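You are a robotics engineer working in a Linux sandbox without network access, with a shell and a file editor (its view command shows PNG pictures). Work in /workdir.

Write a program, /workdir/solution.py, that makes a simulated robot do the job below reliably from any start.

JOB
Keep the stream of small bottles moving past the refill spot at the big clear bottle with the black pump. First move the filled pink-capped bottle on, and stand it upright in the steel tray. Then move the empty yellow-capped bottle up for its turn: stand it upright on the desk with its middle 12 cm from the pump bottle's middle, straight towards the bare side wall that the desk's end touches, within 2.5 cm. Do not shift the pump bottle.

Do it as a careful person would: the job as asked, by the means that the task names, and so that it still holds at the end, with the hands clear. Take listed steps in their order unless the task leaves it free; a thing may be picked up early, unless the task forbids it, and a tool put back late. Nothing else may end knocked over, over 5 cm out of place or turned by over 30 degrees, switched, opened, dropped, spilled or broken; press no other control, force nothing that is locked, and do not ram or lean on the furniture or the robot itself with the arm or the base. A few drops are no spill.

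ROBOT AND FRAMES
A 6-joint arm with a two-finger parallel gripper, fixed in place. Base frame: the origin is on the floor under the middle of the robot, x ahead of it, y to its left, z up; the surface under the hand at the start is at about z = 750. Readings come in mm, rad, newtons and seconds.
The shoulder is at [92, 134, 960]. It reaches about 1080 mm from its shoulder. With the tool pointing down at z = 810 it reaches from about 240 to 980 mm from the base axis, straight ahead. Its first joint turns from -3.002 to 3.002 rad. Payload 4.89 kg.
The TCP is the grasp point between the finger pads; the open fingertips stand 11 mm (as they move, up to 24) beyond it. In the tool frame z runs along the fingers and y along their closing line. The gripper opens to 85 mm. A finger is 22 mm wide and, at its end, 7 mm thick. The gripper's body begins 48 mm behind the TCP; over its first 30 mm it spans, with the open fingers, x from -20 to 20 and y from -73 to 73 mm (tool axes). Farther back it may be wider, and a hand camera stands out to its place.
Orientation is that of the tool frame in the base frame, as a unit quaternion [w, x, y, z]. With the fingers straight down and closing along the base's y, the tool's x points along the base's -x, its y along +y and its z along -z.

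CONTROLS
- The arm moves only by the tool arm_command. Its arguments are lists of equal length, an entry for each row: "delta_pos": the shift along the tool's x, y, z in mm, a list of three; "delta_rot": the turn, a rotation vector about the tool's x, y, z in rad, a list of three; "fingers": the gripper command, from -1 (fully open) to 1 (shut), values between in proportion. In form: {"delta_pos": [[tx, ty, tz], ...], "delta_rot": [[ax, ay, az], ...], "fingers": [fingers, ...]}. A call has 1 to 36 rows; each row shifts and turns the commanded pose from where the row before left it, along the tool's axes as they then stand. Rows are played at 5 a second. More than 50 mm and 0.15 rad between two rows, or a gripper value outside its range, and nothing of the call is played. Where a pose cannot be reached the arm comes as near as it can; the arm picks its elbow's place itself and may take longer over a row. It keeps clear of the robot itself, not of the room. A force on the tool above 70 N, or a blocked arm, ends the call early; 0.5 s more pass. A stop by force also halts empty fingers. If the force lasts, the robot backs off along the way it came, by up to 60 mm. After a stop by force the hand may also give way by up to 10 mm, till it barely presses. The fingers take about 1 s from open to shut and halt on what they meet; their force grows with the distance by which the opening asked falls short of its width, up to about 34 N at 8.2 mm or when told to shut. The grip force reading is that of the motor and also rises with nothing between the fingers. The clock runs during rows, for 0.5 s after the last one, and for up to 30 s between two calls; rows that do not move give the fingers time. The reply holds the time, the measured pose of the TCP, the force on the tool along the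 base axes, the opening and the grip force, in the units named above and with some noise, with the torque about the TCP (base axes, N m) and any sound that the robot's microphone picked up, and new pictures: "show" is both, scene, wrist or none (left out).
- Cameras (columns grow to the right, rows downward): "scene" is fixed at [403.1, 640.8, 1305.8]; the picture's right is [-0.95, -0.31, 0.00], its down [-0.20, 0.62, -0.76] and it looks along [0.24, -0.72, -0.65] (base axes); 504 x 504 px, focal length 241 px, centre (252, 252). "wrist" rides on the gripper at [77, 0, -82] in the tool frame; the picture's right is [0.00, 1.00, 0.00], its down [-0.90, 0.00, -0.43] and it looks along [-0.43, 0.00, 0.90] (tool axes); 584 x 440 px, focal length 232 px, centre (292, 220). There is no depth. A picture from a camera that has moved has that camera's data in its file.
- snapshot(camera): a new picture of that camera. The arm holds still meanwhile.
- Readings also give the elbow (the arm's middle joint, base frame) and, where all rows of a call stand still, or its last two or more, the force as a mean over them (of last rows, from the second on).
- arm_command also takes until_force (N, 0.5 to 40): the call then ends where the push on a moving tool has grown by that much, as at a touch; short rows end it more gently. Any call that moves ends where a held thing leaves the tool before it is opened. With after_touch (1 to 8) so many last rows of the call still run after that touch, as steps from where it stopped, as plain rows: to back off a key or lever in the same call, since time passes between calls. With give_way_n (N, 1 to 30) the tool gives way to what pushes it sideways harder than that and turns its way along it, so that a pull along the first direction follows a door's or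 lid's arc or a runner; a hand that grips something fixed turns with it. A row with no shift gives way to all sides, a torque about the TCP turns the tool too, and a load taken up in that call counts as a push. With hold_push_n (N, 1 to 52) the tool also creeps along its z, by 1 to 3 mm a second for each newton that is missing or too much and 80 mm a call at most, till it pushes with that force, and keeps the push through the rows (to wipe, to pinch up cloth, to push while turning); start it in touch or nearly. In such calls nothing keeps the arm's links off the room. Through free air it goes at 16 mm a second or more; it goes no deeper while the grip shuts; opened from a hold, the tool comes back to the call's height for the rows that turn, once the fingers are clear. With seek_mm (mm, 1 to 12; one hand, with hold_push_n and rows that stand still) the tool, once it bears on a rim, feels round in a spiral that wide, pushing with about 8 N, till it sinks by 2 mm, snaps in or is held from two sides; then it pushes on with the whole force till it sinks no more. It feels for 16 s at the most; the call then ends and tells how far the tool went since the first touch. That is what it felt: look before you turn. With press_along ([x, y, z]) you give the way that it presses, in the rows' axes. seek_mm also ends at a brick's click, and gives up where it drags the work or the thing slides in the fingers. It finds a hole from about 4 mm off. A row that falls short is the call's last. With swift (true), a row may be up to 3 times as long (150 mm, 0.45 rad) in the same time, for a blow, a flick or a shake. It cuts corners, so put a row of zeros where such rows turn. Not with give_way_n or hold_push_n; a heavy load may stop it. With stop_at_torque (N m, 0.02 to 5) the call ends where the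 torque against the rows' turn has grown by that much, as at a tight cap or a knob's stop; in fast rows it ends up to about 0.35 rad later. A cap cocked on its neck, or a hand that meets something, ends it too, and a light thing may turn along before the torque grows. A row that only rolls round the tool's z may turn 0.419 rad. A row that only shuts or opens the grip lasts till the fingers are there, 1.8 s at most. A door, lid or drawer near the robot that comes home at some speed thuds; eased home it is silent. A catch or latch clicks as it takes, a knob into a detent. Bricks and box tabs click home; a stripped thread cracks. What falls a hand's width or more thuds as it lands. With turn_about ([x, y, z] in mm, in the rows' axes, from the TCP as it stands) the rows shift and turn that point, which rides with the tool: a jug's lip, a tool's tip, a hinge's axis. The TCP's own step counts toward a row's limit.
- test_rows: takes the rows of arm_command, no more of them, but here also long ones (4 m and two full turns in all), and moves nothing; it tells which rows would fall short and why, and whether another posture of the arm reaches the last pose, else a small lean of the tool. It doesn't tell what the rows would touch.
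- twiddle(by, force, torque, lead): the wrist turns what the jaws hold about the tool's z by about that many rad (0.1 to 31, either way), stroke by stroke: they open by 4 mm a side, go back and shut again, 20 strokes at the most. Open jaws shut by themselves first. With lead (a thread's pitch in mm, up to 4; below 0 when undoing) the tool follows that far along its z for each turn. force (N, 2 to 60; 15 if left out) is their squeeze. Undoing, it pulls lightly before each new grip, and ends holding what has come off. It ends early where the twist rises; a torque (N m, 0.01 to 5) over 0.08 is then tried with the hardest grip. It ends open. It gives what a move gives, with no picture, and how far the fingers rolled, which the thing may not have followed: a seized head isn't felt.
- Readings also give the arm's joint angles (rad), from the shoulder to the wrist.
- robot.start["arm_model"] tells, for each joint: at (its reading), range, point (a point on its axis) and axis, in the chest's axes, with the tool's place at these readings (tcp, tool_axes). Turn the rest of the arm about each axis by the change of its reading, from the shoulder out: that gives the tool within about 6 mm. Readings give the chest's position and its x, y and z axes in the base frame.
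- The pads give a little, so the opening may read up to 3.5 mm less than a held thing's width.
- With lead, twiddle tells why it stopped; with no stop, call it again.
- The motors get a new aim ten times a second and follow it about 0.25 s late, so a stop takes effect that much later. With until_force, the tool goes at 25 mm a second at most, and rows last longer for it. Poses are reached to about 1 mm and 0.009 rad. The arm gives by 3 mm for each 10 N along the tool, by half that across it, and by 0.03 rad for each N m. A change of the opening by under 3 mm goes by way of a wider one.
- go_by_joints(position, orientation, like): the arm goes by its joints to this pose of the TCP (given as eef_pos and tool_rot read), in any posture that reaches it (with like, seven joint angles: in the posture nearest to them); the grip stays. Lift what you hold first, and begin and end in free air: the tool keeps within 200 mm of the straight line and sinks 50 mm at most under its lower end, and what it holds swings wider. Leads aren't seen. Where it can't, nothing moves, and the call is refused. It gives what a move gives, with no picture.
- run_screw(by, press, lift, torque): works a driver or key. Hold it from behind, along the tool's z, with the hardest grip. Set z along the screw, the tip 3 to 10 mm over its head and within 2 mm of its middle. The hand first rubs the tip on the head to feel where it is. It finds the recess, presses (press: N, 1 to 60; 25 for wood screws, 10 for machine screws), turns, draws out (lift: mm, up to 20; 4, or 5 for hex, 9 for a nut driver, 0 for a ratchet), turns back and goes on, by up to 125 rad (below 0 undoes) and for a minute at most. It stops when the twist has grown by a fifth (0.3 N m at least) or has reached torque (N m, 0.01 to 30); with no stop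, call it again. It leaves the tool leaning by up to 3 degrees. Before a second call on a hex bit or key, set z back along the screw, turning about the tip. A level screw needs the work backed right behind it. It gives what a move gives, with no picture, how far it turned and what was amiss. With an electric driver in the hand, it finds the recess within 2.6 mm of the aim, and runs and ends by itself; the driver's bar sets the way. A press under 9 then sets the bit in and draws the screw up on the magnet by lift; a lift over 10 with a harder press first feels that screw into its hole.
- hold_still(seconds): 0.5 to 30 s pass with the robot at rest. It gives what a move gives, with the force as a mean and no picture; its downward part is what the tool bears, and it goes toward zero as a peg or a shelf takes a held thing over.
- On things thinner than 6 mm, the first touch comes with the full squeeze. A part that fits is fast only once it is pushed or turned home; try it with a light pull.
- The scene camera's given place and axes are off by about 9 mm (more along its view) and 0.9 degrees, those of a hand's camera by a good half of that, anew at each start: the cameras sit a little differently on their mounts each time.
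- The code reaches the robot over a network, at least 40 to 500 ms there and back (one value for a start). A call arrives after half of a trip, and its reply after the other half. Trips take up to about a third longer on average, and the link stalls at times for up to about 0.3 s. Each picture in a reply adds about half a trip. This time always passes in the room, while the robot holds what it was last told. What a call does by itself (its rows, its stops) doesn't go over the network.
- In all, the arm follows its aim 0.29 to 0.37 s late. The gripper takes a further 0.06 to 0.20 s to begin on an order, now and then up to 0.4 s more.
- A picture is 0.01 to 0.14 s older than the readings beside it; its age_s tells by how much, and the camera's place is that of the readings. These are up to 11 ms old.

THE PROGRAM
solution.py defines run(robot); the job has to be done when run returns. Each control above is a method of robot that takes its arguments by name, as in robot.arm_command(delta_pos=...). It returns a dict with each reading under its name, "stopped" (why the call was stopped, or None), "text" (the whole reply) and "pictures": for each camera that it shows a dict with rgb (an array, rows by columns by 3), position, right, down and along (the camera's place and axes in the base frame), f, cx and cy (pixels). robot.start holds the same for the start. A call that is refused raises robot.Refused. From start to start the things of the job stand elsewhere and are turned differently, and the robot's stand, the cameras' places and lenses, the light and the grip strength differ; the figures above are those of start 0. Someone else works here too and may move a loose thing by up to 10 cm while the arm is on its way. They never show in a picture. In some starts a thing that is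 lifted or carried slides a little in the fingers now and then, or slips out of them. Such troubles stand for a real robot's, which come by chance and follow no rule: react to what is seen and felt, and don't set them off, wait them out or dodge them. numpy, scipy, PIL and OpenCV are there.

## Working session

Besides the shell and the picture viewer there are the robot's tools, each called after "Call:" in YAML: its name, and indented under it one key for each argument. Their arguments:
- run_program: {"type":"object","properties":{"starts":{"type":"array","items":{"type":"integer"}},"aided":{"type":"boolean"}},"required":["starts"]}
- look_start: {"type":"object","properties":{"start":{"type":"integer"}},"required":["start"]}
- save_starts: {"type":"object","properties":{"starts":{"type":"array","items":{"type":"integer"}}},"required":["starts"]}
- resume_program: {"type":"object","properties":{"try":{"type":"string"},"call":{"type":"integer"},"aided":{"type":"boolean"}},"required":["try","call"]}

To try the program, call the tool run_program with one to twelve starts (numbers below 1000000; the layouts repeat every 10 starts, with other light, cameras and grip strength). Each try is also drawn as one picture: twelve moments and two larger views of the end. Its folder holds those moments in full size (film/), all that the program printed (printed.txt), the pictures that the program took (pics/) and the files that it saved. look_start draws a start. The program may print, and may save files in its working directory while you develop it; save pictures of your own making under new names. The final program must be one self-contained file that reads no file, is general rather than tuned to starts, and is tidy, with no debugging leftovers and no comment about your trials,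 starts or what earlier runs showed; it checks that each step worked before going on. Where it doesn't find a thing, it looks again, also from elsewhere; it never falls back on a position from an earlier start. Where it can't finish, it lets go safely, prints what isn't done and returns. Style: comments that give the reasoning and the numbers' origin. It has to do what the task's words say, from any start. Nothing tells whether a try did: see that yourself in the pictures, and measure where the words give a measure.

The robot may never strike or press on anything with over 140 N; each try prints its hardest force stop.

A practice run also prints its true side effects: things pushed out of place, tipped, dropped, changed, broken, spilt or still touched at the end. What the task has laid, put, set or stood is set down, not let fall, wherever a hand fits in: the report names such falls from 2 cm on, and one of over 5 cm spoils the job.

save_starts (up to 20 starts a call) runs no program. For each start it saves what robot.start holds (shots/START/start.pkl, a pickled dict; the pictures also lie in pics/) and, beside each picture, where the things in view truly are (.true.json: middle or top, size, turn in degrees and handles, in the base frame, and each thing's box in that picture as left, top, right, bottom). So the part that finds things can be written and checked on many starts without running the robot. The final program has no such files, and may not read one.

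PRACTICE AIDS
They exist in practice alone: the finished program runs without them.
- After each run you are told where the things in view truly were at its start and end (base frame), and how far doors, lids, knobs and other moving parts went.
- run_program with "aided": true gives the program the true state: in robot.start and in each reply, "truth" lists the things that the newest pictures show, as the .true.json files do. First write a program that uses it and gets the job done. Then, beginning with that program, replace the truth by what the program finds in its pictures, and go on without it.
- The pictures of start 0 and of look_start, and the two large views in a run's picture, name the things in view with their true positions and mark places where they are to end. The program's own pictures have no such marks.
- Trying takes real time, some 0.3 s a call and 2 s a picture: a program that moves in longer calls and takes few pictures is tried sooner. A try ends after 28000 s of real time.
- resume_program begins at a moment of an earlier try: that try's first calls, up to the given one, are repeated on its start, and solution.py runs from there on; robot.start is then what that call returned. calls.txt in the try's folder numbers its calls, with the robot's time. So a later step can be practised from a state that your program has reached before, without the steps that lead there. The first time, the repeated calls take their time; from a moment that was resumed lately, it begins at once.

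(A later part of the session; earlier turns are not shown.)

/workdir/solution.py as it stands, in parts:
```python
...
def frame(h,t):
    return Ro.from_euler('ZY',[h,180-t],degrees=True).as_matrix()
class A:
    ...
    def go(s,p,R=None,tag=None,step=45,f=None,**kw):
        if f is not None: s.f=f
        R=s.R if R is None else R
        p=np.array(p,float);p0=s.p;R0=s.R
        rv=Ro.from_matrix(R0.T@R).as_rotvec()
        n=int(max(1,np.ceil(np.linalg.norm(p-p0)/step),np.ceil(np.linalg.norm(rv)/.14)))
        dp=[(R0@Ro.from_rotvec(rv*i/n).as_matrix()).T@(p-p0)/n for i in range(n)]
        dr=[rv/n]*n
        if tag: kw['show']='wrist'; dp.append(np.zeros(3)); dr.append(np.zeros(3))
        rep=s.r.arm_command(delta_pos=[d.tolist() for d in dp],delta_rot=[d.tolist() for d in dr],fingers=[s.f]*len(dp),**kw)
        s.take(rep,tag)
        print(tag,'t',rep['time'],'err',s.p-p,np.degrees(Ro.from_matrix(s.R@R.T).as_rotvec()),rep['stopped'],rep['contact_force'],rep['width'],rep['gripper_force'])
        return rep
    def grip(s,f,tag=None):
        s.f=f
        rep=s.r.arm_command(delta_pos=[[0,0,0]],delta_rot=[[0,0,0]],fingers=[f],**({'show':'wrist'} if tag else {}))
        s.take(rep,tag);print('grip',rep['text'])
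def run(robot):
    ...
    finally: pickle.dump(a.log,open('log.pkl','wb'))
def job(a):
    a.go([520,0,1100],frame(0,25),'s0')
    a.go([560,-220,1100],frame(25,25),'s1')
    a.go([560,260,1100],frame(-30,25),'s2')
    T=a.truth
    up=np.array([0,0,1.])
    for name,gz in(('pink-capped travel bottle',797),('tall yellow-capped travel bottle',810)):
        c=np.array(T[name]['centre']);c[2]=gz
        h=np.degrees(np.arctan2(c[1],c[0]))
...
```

View /workdir/runs/003_start0/film.png

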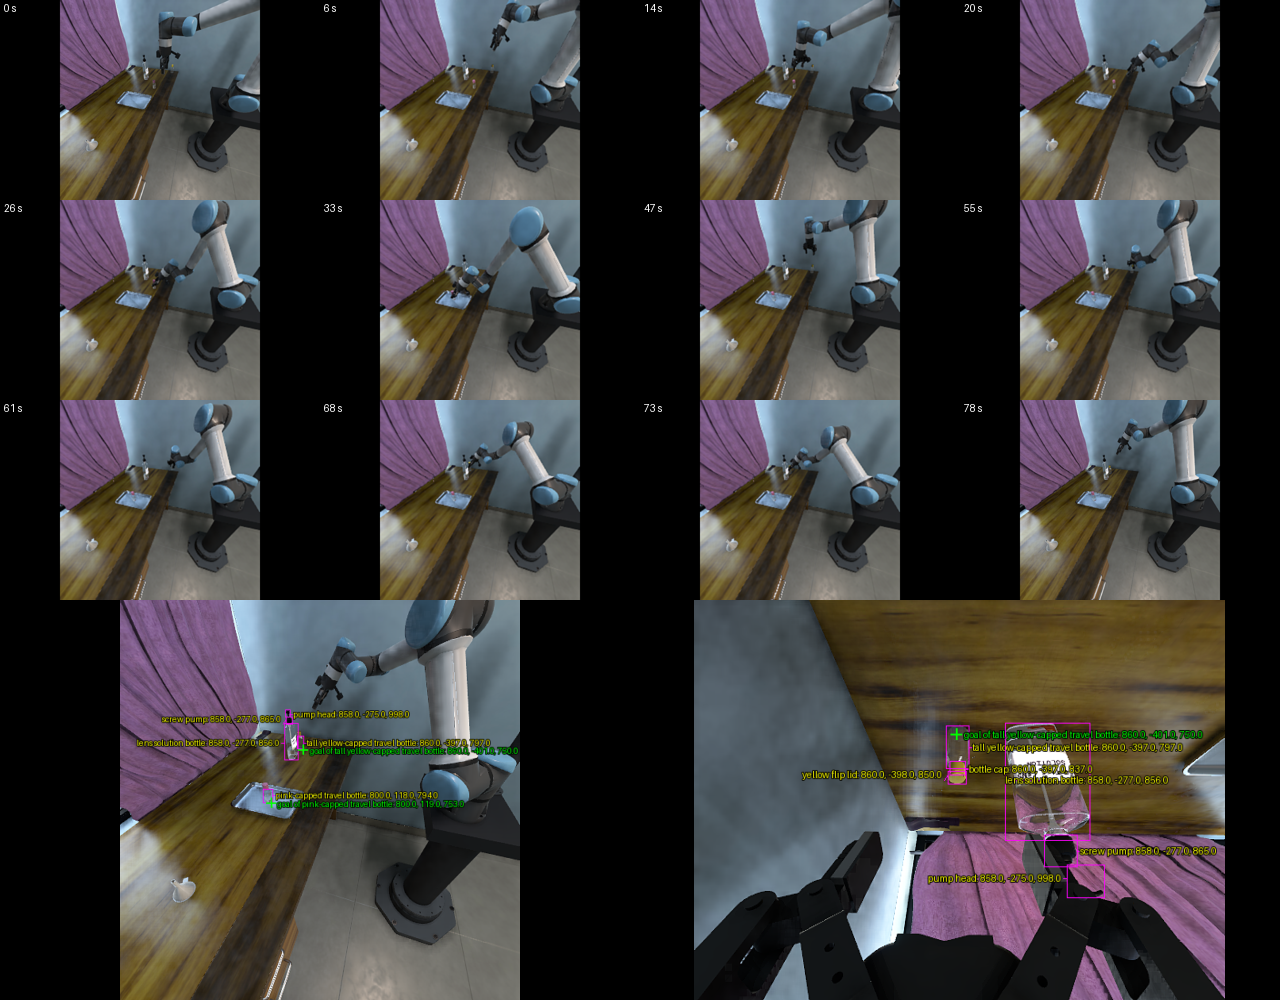

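```bash
cd /workdir; cat > dev_mont.py <<'E'
import pickle,sys,numpy as np,cv2
from PIL import Image
def mont(ims,cols,name,labels=None,scale=1):
    ims=[np.ascontiguousarray(i).copy() for i in ims]
    if labels:
        for im,l in zip(ims,labels): cv2.putText(im,str(l),(5,20),0,.6,(0,255,0),2)
    while len(ims)%cols: ims.append(np.zeros_like(ims[0]))
    M=np.vstack([np.hstack(ims[i:i+cols]) for i in range(0,len(ims),cols)])
    if scale!=1: M=cv2.resize(M,None,fx=scale,fy=scale,interpolation=cv2.INTER_AREA if scale<1 else cv2.INTER_CUBIC)
    Image.fromarray(M).save(name)
if __name__=='__main__':
    L=pickle.load(open(sys.argv[1]+'/log.pkl','rb'))
    idx=eval(sys.argv[2])
    mont([L[i]['pics']['wrist']['rgb'][::-1,::-1] for i in idx],3,sys.argv[3],[f"{i} {L[i]['tag']}" for i in idx])
E
python3 dev_mont.py runs/003_start0 "[1,2,3,4,5,6,7,8,9]" pics/t1.png; python3 dev_mont.py runs/003_start7 "[1,2,3,11,14,16,22,23,26]" pics/t2.png
```

```text
(no output)
```

View /workdir/pics/t1.png

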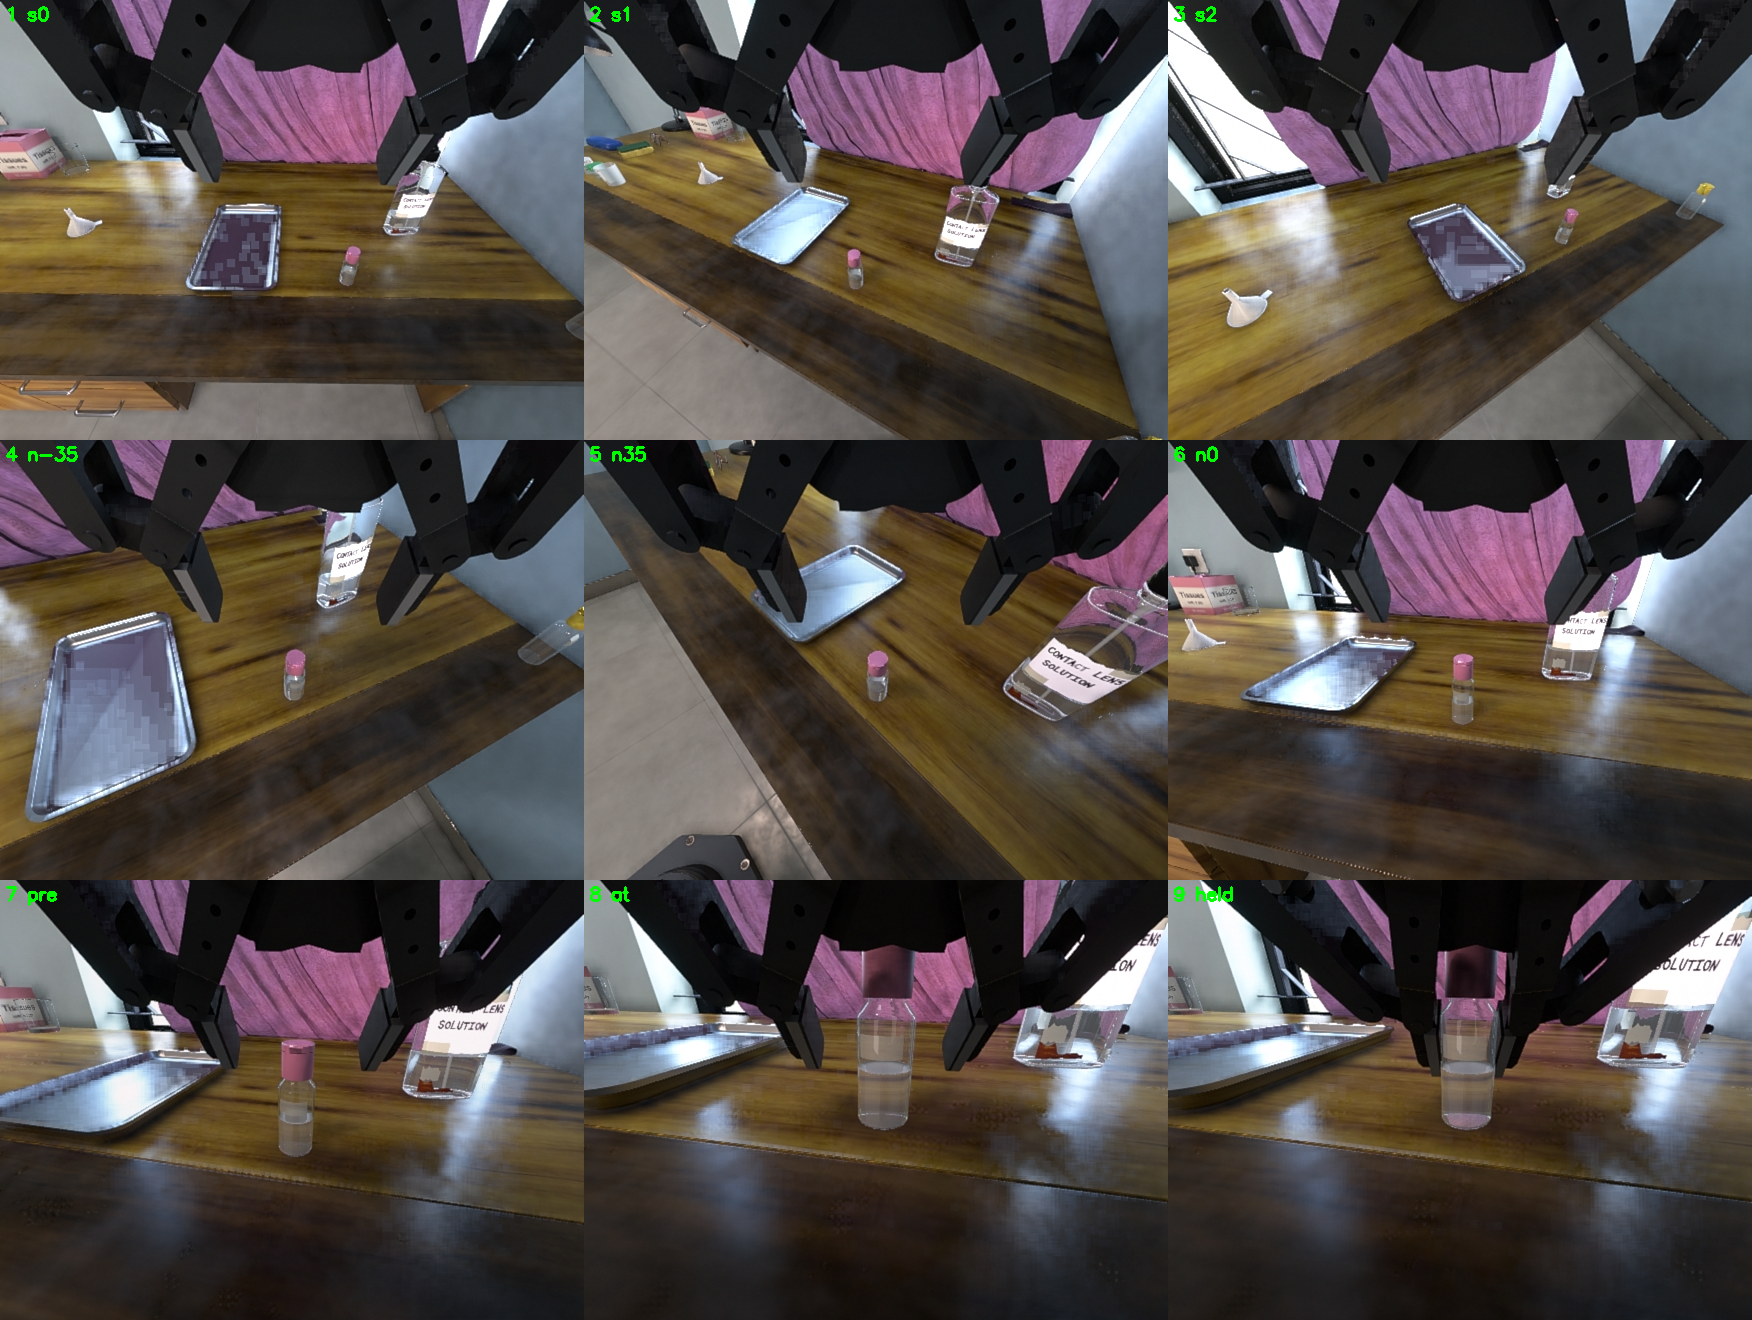

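View /workdir/pics/t2.png

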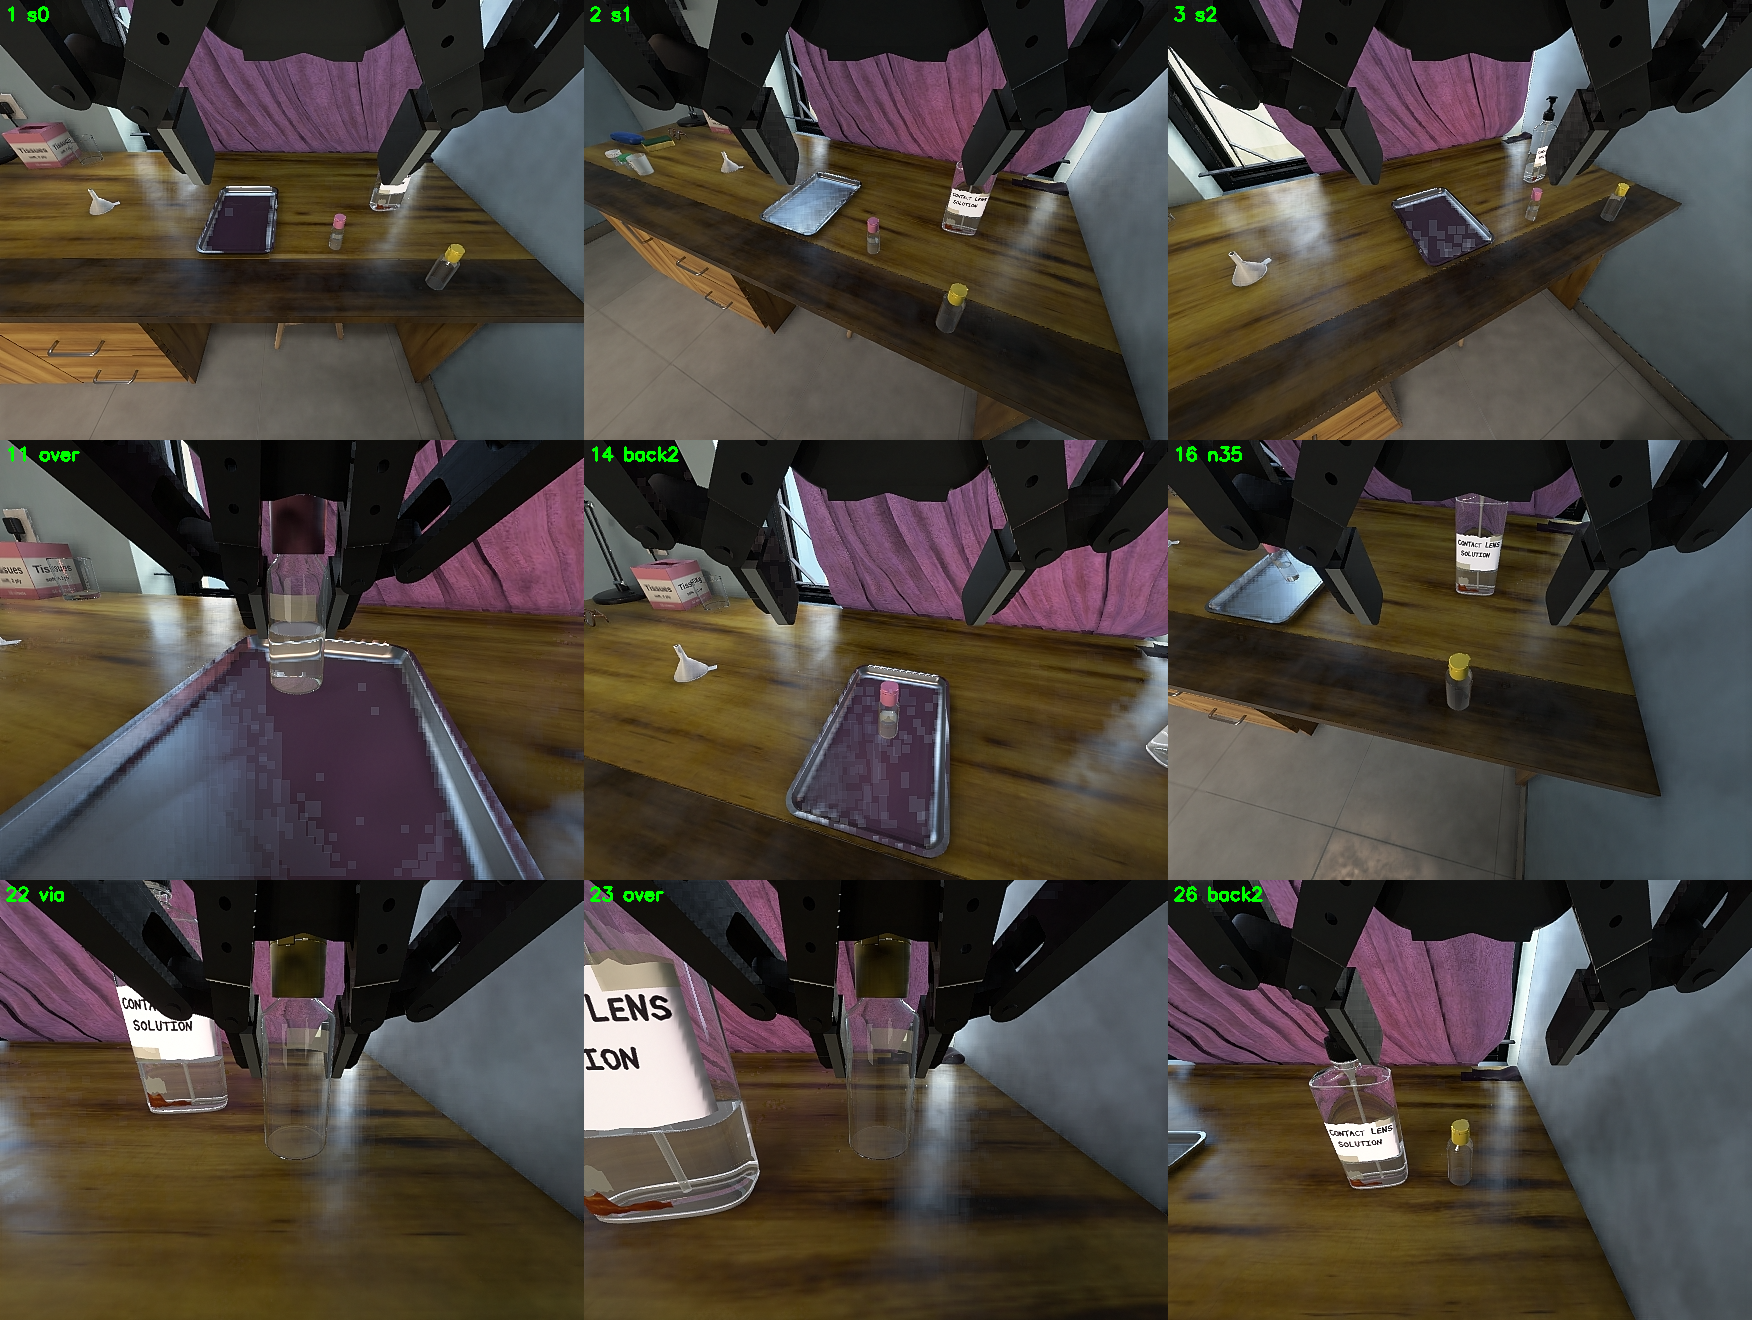

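```bash
cd /workdir; python3 - <<'E'
s=open('solution.py').read()
s=s[:s.index('def job(a)')]
s=s.replace("print('grip',rep['text'])","print('grip',rep['time'],rep['width'],rep['gripper_force'])")
s=s.replace("        return rep\n","        if rep['stopped'] and 'until_force' not in kw: print(rep['text'])\n        return rep\n")
s+='''
CAM=np.array([77,0,-82.])
def view(a,cam,h,t,tag):
    R=frame(h,t); a.go(np.array(cam)-R@CAM,R,tag,f=-1)
def aim(a,pt,h,t,ang,dist,tag):
    d=frame(h,ang)[:,2]
    view(a,np.array(pt)-d*dist,h,t,tag)
def job(a):
    view(a,[420,300,1200],-20,38,'s0')
    view(a,[400,0,1200],0,38,'s1')
    view(a,[430,-220,1200],-10,32,'s2')
    T=a.truth
    up=np.array([0,0,1.])
    for name,gz in(('pink-capped travel bottle',797),('tall yellow-capped travel bottle',810)):
        if 'yellow' in name:
            p=np.array(T['lens solution bottle']['centre']);p[2]=975
            aim(a,p,-40,50,70,300,'p0');aim(a,p,10,50,70,300,'p1')
        c=np.array(T[name]['centre']);c[2]=gz
        h=np.degrees(np.arctan2(c[1],c[0]))
        if c[1]<-400 and c[0]<720: h=-75
        if 'pink' in name: h=10
        for dh,t in((-45,5),(35,5)):
            if c[1]<-350 and dh>0: dh=15
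            aim(a,c+[0,0,30],h+dh,t,22,230,'n%d'%dh)
        R=frame(h,40)
        for k in range(3):
            c=np.array(T[name]['centre']);c[2]=gz
            a.go(c-R[:,2]*70+up*40,R,'pre',f=-.7)
            if np.linalg.norm(np.array(T[name]['centre'])[:2]-c[:2])<2: break
            print('MOVED',c,T[name])
        a.go(c-R[:,2]*45,R,step=20)
        a.go(c,R,'at',step=20)
        a.grip(1)
        a.go(c+up*35,R,'lift',step=20)
        if 'pink' in name:
            g=np.array(T['steel tray']['centre']) if 'steel tray' in T else c+[100,230,0]
            g[2]=gz+3;h2=15
            a.go([g[0]-120,g[1]-70,gz+35],frame(h2,40),'via',step=30)
        else:
            g=np.array(T['lens solution bottle']['centre'])+[0,-120,0];g[2]=gz;h2=0
            a.go([g[0]-130,g[1],gz+35],frame(h2,40),'via',step=30)
        R=frame(h2,40)
        a.go(g+up*32,R,'over',step=30)
        rep=a.go(g-up*8,R,step=3,until_force=3)
        a.grip(-.4)
        a.go(a.p-R[:,2]*90,R,'back',step=25)
        a.go(a.p+[-90,0,110],frame(h2,30),'back2',f=-1)
'''
open('solution.py','w').write(s)
E
```

```text
(no output)
```

Call:
run_program:
  starts: [1,2,3,4,5,6,8,9,10,17,11,12]
  aided: true

```text
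start 1: the program ran to its end; ended at 73 s after 31 calls; force stops 0; side effects: none; picture: runs/004_start1/film.png
truly, at the start (base frame, mm): pink-capped travel bottle middle [728.0, 70.0, 790.0], turned -90.0 degrees; steel tray top [828.0, 300.0, 753.0], turned -2.0 degrees; tall yellow-capped travel bottle middle [697.0, -203.0, 797.0], turned 21.0 degrees; desk top top [960.0, -20.0, 750.0], turned -90.0 degrees; lens solution bottle middle [886.0, -96.0, 856.0], turned -83.0 degrees; pink flip lid middle [728.0, 70.0, 837.0], turned to -0.0 degrees (shut 0.0, open 150.0); bottle cap middle [728.0, 70.0, 824.0], turned -90.0 degrees
truly, at the end (base frame, mm): pink-capped travel bottle middle [827.0, 299.0, 794.0], turned -85.0 degrees; steel tray top [828.0, 300.0, 753.0], turned -2.0 degrees; tall yellow-capped travel bottle middle [889.0, -216.0, 797.0], turned 38.0 degrees; desk top top [960.0, -20.0, 750.0], turned -90.0 degrees; lens solution bottle middle [886.0, -96.0, 856.0], turned -83.0 degrees; pump head middle [886.0, -94.0, 998.0], slid to -0.0 (shut 0.0, open 13.0); screw pump middle [886.0, -96.0, 865.0], turned -83.0 degrees; yellow flip lid middle [889.0, -216.0, 850.0], turned to -0.0 degrees (shut 0.0, open 150.0); bottle cap middle [889.0, -216.0, 837.0], turned 38.0 degrees
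truly, parts that move: pink flip lid turns from 0 (shut) to 150 (open) degrees: -0 at the start, -0 to -0 on the way, -0 at the end; pump head slides from 0 (shut) to 13 (open) mm: -0 at the start, -0 to -0 on the way, -0 at the end; yellow flip lid turns from 0 (shut) to 150 (open) degrees: -0 at the start, -0 to -0 on the way, -0 at the end
1] None [-0.5, 0.3, -0.8] 85.4 0.1
s1 t 4.7 err [ 0.   2.8 -0.9] [ 0.   0.1 -0.1] None [-0.8, 0.9, -0.8] 85.4 0.1
s2 t 7.2 err [-0.3 -0.4  0.4] [ 0.1 -0.3  0. ] None [-0.4, 0.4, 0.3] 85.4 0.0
n-45 t 10.4 err [0.9 0.1 0.4] [-0.1  0.1 -0.1] None [0.0, -0.1, -0.1] 85.4 0.1
n35 t 13.7 err [-1.4 -2.7  0.2] [ 0.2 -0.  -0. ] None [0.5, -0.2, 0.6] 85.4 0.1
pre t 16.3 err [ 0.1 -0.3 -1. ] [-0.1  0.3  0.2] None [-0.1, 0.2, 0.2] 72.4 0.1
None t 18.2 err [-0.6  0.   1. ] [ 0.  -0.3 -0.2] None [-0.9, -0.7, -0.1] 72.4 0.1
at t 19.9 err [ 0.2  1.  -0.2] [-0.   0.1 -0.2] None [-0.6, 0.2, -0.8] 72.4 0.1
grip 21.9 27.7 38.7
lift t 23.5 err [-0.3 -1.   0.4] [ 0.  -0.   0.3] None [-0.2, 1.5, -0.1] 27.7 38.7
via t 25.9 err [1.2 0.  0.9] [-0.2  0.1 -0.1] None [-0.2, 0.4, -0.1] 27.7 38.9
over t 28.2 err [-0.2  0.8 -0.8] [ 0.1 -0.1  0.1] None [0.5, 0.4, -0.3] 27.7 38.8
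None t 31.7 err [-0.5 -0.6  9.1] [ 0.2 -0.2  0.1] stopped in row 13: the force on the tool changed by as much as was asked; the commanded pose now lies on the row's line, as far along as the tool got [-0.8, 0.6, 0.5] 27.7 38.6
grip 33.4 59.0 0.0
back t 35.4 err [-0.4  0.6  1.8] [-0.   0.4  0. ] None [-0.6, 1.2, 0.1] 59.0 0.2
back2 t 37.4 err [-0.2  0.8 -0.1] [0.1 0.1 0.1] None [0.5, 0.3, -0.4] 85.3 0.1
p0 t 40.2 err [-2.1 -2.3  1.5] [-0.1 -0.5  0. ] None [-0.7, -0.7, -0.8] 85.3 0.0
p1 t 42.9 err [ 1.3  1.7 -1.3] [-0.1  0.2 -0.3] None [0.1, -0.5, 0.7] 85.3 0.2
n-45 t 46.3 err [ 0.3 -0.9 -0.3] [ 0.1 -0.   0.3] None [-1.3, -0.7, 0.0] 85.3 0.0
n35 t 49.6 err [-1.   1.4  0.3] [-0.1  0.1 -0.2] None [0.2, 0.7, -0.2] 85.3 0.0
pre t 52.2 err [-0.4  0.3 -0.2] [-0.1 -0.   0.3] None [0.7, -0.7, -0.8] 72.4 0.1
None t 54.1 err [ 0.5 -1.6  0.3] [ 0.4 -0.  -0.1] None [0.1, 0.0, 0.3] 72.4 0.0
at t 55.8 err [-1.1  0.8 -0.3] [-0.1 -0.  -0.1] None [0.2, -0.8, -0.2] 72.4 0.0
grip 57.9 34.2 38.6
lift t 59.4 err [ 1.  -0.2  0.4] [-0.2  0.2 -0.1] None [1.0, -0.1, 0.1] 34.2 39.3
via t 61.3 err [-1.   1.1  0.7] [ 0.1 -0.2  0. ] None [-0.4, -0.6, -0.4] 34.2 38.6
over t 63.5 err [-1.1  0.2 -1.3] [0.2 0.  0.2] None [-0.5, 0.5, -0.2] 34.2 38.9
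None t 67.1 err [ 1.5 -0.1  8.1] [ 0.1 -0.1  0.1] stopped in row 13: the force on the tool changed by as much as was asked; the commanded pose now lies on the row's line, as far along as the tool got [-0.3, 0.0, 1.0] 34.2 38.3
grip 68.8 60.0 0.1
back t 70.7 err [ 1.8  0.4 -0.4] [-0.1 -0.1 -0.1] None [0.2, 0.5, -0.2] 60.0 0.0
back2 t 72.8 err [-0.3 -0.6 -0.2] [-0.  -0.1  0.1] None [0.3, 0.1, 0.1] 85.2 0.0

start 2: the program ran to its end; ended at 72 s after 31 calls; force stops 0; side effects: none; picture: runs/004_start2/film.png
truly, at the start (base frame, mm): pink-capped travel bottle middle [750.0, 188.0, 790.0], turned -90.0 degrees; steel tray top [850.0, 418.0, 753.0], turned -2.0 degrees; tall yellow-capped travel bottle middle [688.0, -88.0, 797.0], turned 161.0 degrees; desk top top [910.0, 30.0, 750.0], turned -90.0 degrees; lens solution bottle middle [908.0, 22.0, 856.0], turned -83.0 degrees
truly, at the end (base frame, mm): pink-capped travel bottle middle [851.0, 418.0, 794.0], turned -85.0 degrees; steel tray top [850.0, 418.0, 753.0], turned -2.0 degrees; tall yellow-capped travel bottle middle [906.0, -97.0, 797.0], turned 166.0 degrees; desk top top [910.0, 30.0, 750.0], turned -90.0 degrees; lens solution bottle middle [908.0, 22.0, 856.0], turned -83.0 degrees; screw pump middle [908.0, 22.0, 865.0], turned -83.0 degrees; yellow flip lid middle [906.0, -97.0, 850.0], turned to -0.0 degrees (shut 0.0, open 150.0); bottle cap middle [906.0, -97.0, 837.0], turned 166.0 degrees
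truly, parts that move: pink flip lid turns from 0 (shut) to 150 (open) degrees: -0 at the start, -0 to -0 on the way, -0 at the end; yellow flip lid turns from 0 (shut) to 150 (open) degrees: -0 at the start, -0 to -0 on the way, -0 at the end; pump head slides from 0 (shut) to 13 (open) mm: -0 at the start, -0 to -0 on the way, -0 at the end; top desk drawer slides from 0 (shut) to 390 (open) mm: 0 at the start, 0 to 0 on the way, 0 at the end; middle desk drawer slides from 0 (shut) to 390 (open) mm: 0 at the start, 0 to 0 on the way, 0 at the end
 0.2 -0.1] None [0.0, -0.2, 0.1] 85.0 0.2
s1 t 5.9 err [0.8 1.8 0. ] [ 0.3 -0.3  0.1] None [0.6, -1.0, 0.0] 85.0 0.0
s2 t 8.2 err [-0.6 -1.2 -0.8] [-0.1 -0.1  0.1] None [-0.9, -0.8, 0.5] 85.0 0.0
n-45 t 11.9 err [ 2.2 -1.4 -2.2] [-0.1  0.3 -0.1] None [-0.2, 0.7, -0.7] 85.0 0.1
n35 t 15.1 err [-2.2  1.   0.9] [-0.3 -0.2 -0. ] None [-0.6, 0.2, -0.6] 85.0 0.1
pre t 17.6 err [ 0.  -0.2  0.4] [0.3 0.2 0.1] None [0.2, -0.3, 0.0] 72.5 0.0
None t 19.3 err [ 0.5 -0.2 -0.3] [-0.  -0.   0.1] None [-0.4, 0.0, -0.4] 72.5 0.1
at t 20.9 err [-0.1  1.2 -0.4] [-0.  -0.   0.1] None [-0.1, -0.6, 0.8] 72.5 0.0
grip 22.9 27.6 21.6
lift t 24.3 err [ 0.  -0.3 -0.2] [-0.  -0.  -0.1] None [-0.7, 0.2, -0.2] 27.6 21.3
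via t 26.6 err [ 0.6 -0.7  0.4] [ 0.  -0.1  0.2] None [-0.7, -0.1, -0.7] 27.6 22.0
over t 28.8 err [-1.2 -0.6 -1.1] [ 0.  -0.1  0.2] None [-0.1, 0.4, -0.9] 27.6 22.3
None t 32.2 err [0.6 0.4 8.9] [ 0.  -0.1 -0.3] stopped in row 13: the force on the tool changed by as much as was asked; the commanded pose now lies on the row's line, as far along as the tool got [-0.4, 0.0, 0.3] 27.6 21.6
grip 33.8 59.6 0.1
back t 35.6 err [ 0.1  1.1 -0.8] [-0.2  0.1  0.2] None [1.0, 0.3, 0.6] 59.6 0.0
back2 t 37.5 err [-1.1 -2.1 -1. ] [-0.  -0.3 -0.1] None [-0.6, 0.2, 0.2] 85.2 0.0
p0 t 40.3 err [-0.3 -1.7  1. ] [0.  0.3 0.1] None [-0.5, -0.5, 0.5] 85.2 0.0
p1 t 42.8 err [ 1.   1.  -0.9] [0.1 0.  0.1] None [0.0, 0.9, -0.9] 85.2 0.1
n-45 t 45.9 err [ 0.   0.5 -0.6] [-0.   0.1 -0.3] None [0.2, -0.3, 0.1] 85.2 0.1
n35 t 49.3 err [-0.2  1.1  0.1] [-0.  -0.2  0.3] None [-0.4, 0.5, -0.5] 85.2 0.1
pre t 51.8 err [-0.6  0.7  0.6] [ 0.2  0.1 -0.3] None [-0.6, 0.4, 0.5] 72.3 0.1
None t 53.5 err [ 1.3 -0.8  0.6] [-0.3 -0.2  0.2] None [0.0, -0.8, 1.8] 72.3 0.0
at t 55.1 err [-0.5  0.4 -0.5] [-0.2  0.1 -0.2] None [-0.1, 0.9, -1.1] 72.3 0.0
grip 57.1 33.8 22.1
lift t 58.5 err [ 0.  -0.7  0.4] [ 0.2  0.1 -0.2] None [0.2, -0.2, 0.5] 33.8 21.6
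via t 60.4 err [-1.7  2.2  0.5] [-0.3 -0.2  0.4] None [0.8, 0.0, -0.6] 33.8 21.9
over t 62.5 err [ 0.6 -2.8 -1.5] [ 0.2  0.  -0.2] None [0.6, 0.9, -0.4] 33.5 21.6
None t 66.2 err [0.8 0.9 5.3] [-0.1  0.3  0.2] stopped in row 13: the force on the tool changed by as much as was asked; the commanded pose now lies on the row's line, as far along as the tool got [-0.7, 0.2, 0.2] 33.5 22.4
grip 67.7 59.7 0.0
back t 69.5 err [ 0.1 -0.2 -3.1] [-0.2  0.   0.2] None [0.1, 0.0, -0.4] 59.7 0.0
back2 t 71.4 err [-0.6  0.9  2.1] [ 0.2 -0.3 -0.2] None [-0.1, -0.2, 0.3] 85.2 0.1

start 3: the program ran to its end; ended at 65 s after 31 calls; force stops 0; side effects: none; picture: runs/004_start3/film.png
truly, at the start (base frame, mm): pink-capped travel bottle middle [782.0, 120.0, 790.0], turned -90.0 degrees; steel tray top [882.0, 350.0, 753.0], turned -2.0 degrees; tall yellow-capped travel bottle middle [653.0, -80.0, 797.0], turned 124.0 degrees; desk top top [910.0, 30.0, 750.0], turned -90.0 degrees; lens solution bottle middle [940.0, -46.0, 856.0], turned -83.0 degrees
truly, at the end (base frame, mm): pink-capped travel bottle middle [881.0, 348.0, 794.0], turned -86.0 degrees; steel tray top [882.0, 350.0, 753.0], turned -2.0 degrees; tall yellow-capped travel bottle middle [941.0, -166.0, 797.0], turned 131.0 degrees; desk top top [910.0, 30.0, 750.0], turned -90.0 degrees; lens solution bottle middle [940.0, -46.0, 856.0], turned -83.0 degrees; pump head middle [940.0, -44.0, 998.0], slid to -0.0 (shut 0.0, open 13.0); screw pump middle [940.0, -46.0, 865.0], turned -83.0 degrees; yellow flip lid middle [941.0, -166.0, 850.0], turned to -0.0 degrees (shut 0.0, open 150.0); bottle cap middle [941.0, -166.0, 837.0], turned 131.0 degrees
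truly, parts that move: yellow flip lid turns from 0 (shut) to 150 (open) degrees: -0 at the start, -0 to -0 on the way, -0 at the end; pink flip lid turns from 0 (shut) to 150 (open) degrees: -0 at the start, -0 to -0 on the way, -0 at the end; pump head slides from 0 (shut) to 13 (open) mm: -0 at the start, -0 to -0 on the way, -0 at the end
 0.3  0. ] None [0.7, 0.1, 0.2] 85.1 0.1
s1 t 4.5 err [ 3.2 -4.1  1. ] [-0.1 -0.4  0.4] None [-0.3, -1.0, -0.4] 85.1 0.0
s2 t 6.6 err [-7.  -0.7 -1.1] [ 0.2  0.2 -0.3] None [-0.4, -0.3, -0.2] 85.1 0.0
n-45 t 9.8 err [ 3.5  1.9 -0.8] [-0.  -0.   0.1] None [-0.2, 0.4, -1.0] 85.1 0.1
n35 t 12.8 err [ 1.1 -0.1  1.7] [ 0.  -0.2 -0. ] None [0.6, 0.5, 1.0] 85.1 0.0
pre t 15.1 err [-1.1 -0.2  0.5] [ 0.1  0.1 -0.2] None [-0.5, 0.3, -0.1] 72.3 0.1
None t 16.6 err [-1.7 -0.8 -2.2] [ 0.2  0.1 -0. ] None [-0.2, -0.5, -0.5] 72.3 0.1
at t 18.1 err [ 1.9 -0.7  0.8] [-0.4  0.  -0.1] None [0.1, -0.5, 0.0] 72.3 0.0
grip 19.8 27.2 31.8
lift t 21.1 err [ 1.3  0.2 -0.6] [ 0.1 -0.  -0.3] None [-1.0, 0.2, -0.2] 27.2 31.7
via t 23.3 err [-3.2  2.1 -0.2] [0.  0.1 0.1] None [0.6, 0.5, -0.2] 27.2 31.9
over t 25.2 err [1.2 0.3 1.8] [-0.1 -0.1  0.1] None [-0.2, 1.0, 0.0] 27.2 31.8
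None t 28.4 err [ 0.5 -1.6  9.7] [-0.1  0.   0.1] stopped in row 13: the force on the tool changed by as much as was asked; the commanded pose now lies on the row's line, as far along as the tool got [-0.3, -0.5, 1.1] 27.2 32.4
grip 29.9 59.5 0.1
back t 31.6 err [0.7 0.9 0.6] [-0.1 -0.1  0.1] None [0.6, 0.2, 0.0] 59.5 0.0
back2 t 33.4 err [-0.6 -1.6 -0.2] [0.4 0.2 0.1] None [-0.3, -0.4, -0.2] 85.1 0.0
p0 t 35.9 err [-0.3  0.2  0.7] [-0.1  0.1 -0.1] None [0.6, -0.1, 0.0] 85.1 0.1
p1 t 38.2 err [-1.6 -0.6  3.1] [-0.2 -0.1 -0.3] None [-0.3, 0.0, 0.0] 85.1 0.0
n-45 t 41.2 err [-1.2  0.8 -1.3] [-0.1  0.1  0.2] None [0.8, 0.1, 0.7] 85.1 0.0
n35 t 44.1 err [ 1.4  0.7 -0.9] [ 0.2 -0.   0.1] None [-0.6, -0.5, -0.1] 85.1 0.0
pre t 46.5 err [ 1.2  1.  -0.3] [ 0.1 -0.2 -0.3] None [-0.4, -0.4, -0.4] 72.4 0.0
None t 48.0 err [0.5 0.4 0.4] [ 0.1 -0.1  0.2] None [0.0, -0.2, -0.9] 72.4 0.0
at t 49.5 err [-0.4 -0.7  1. ] [-0.2  0.2 -0.1] None [-0.9, -0.2, -0.2] 72.4 0.1
grip 51.0 34.0 32.0
lift t 52.3 err [-0.6 -1.7 -0.2] [ 0.2  0.2 -0. ] None [0.7, -0.4, 0.8] 34.0 31.9
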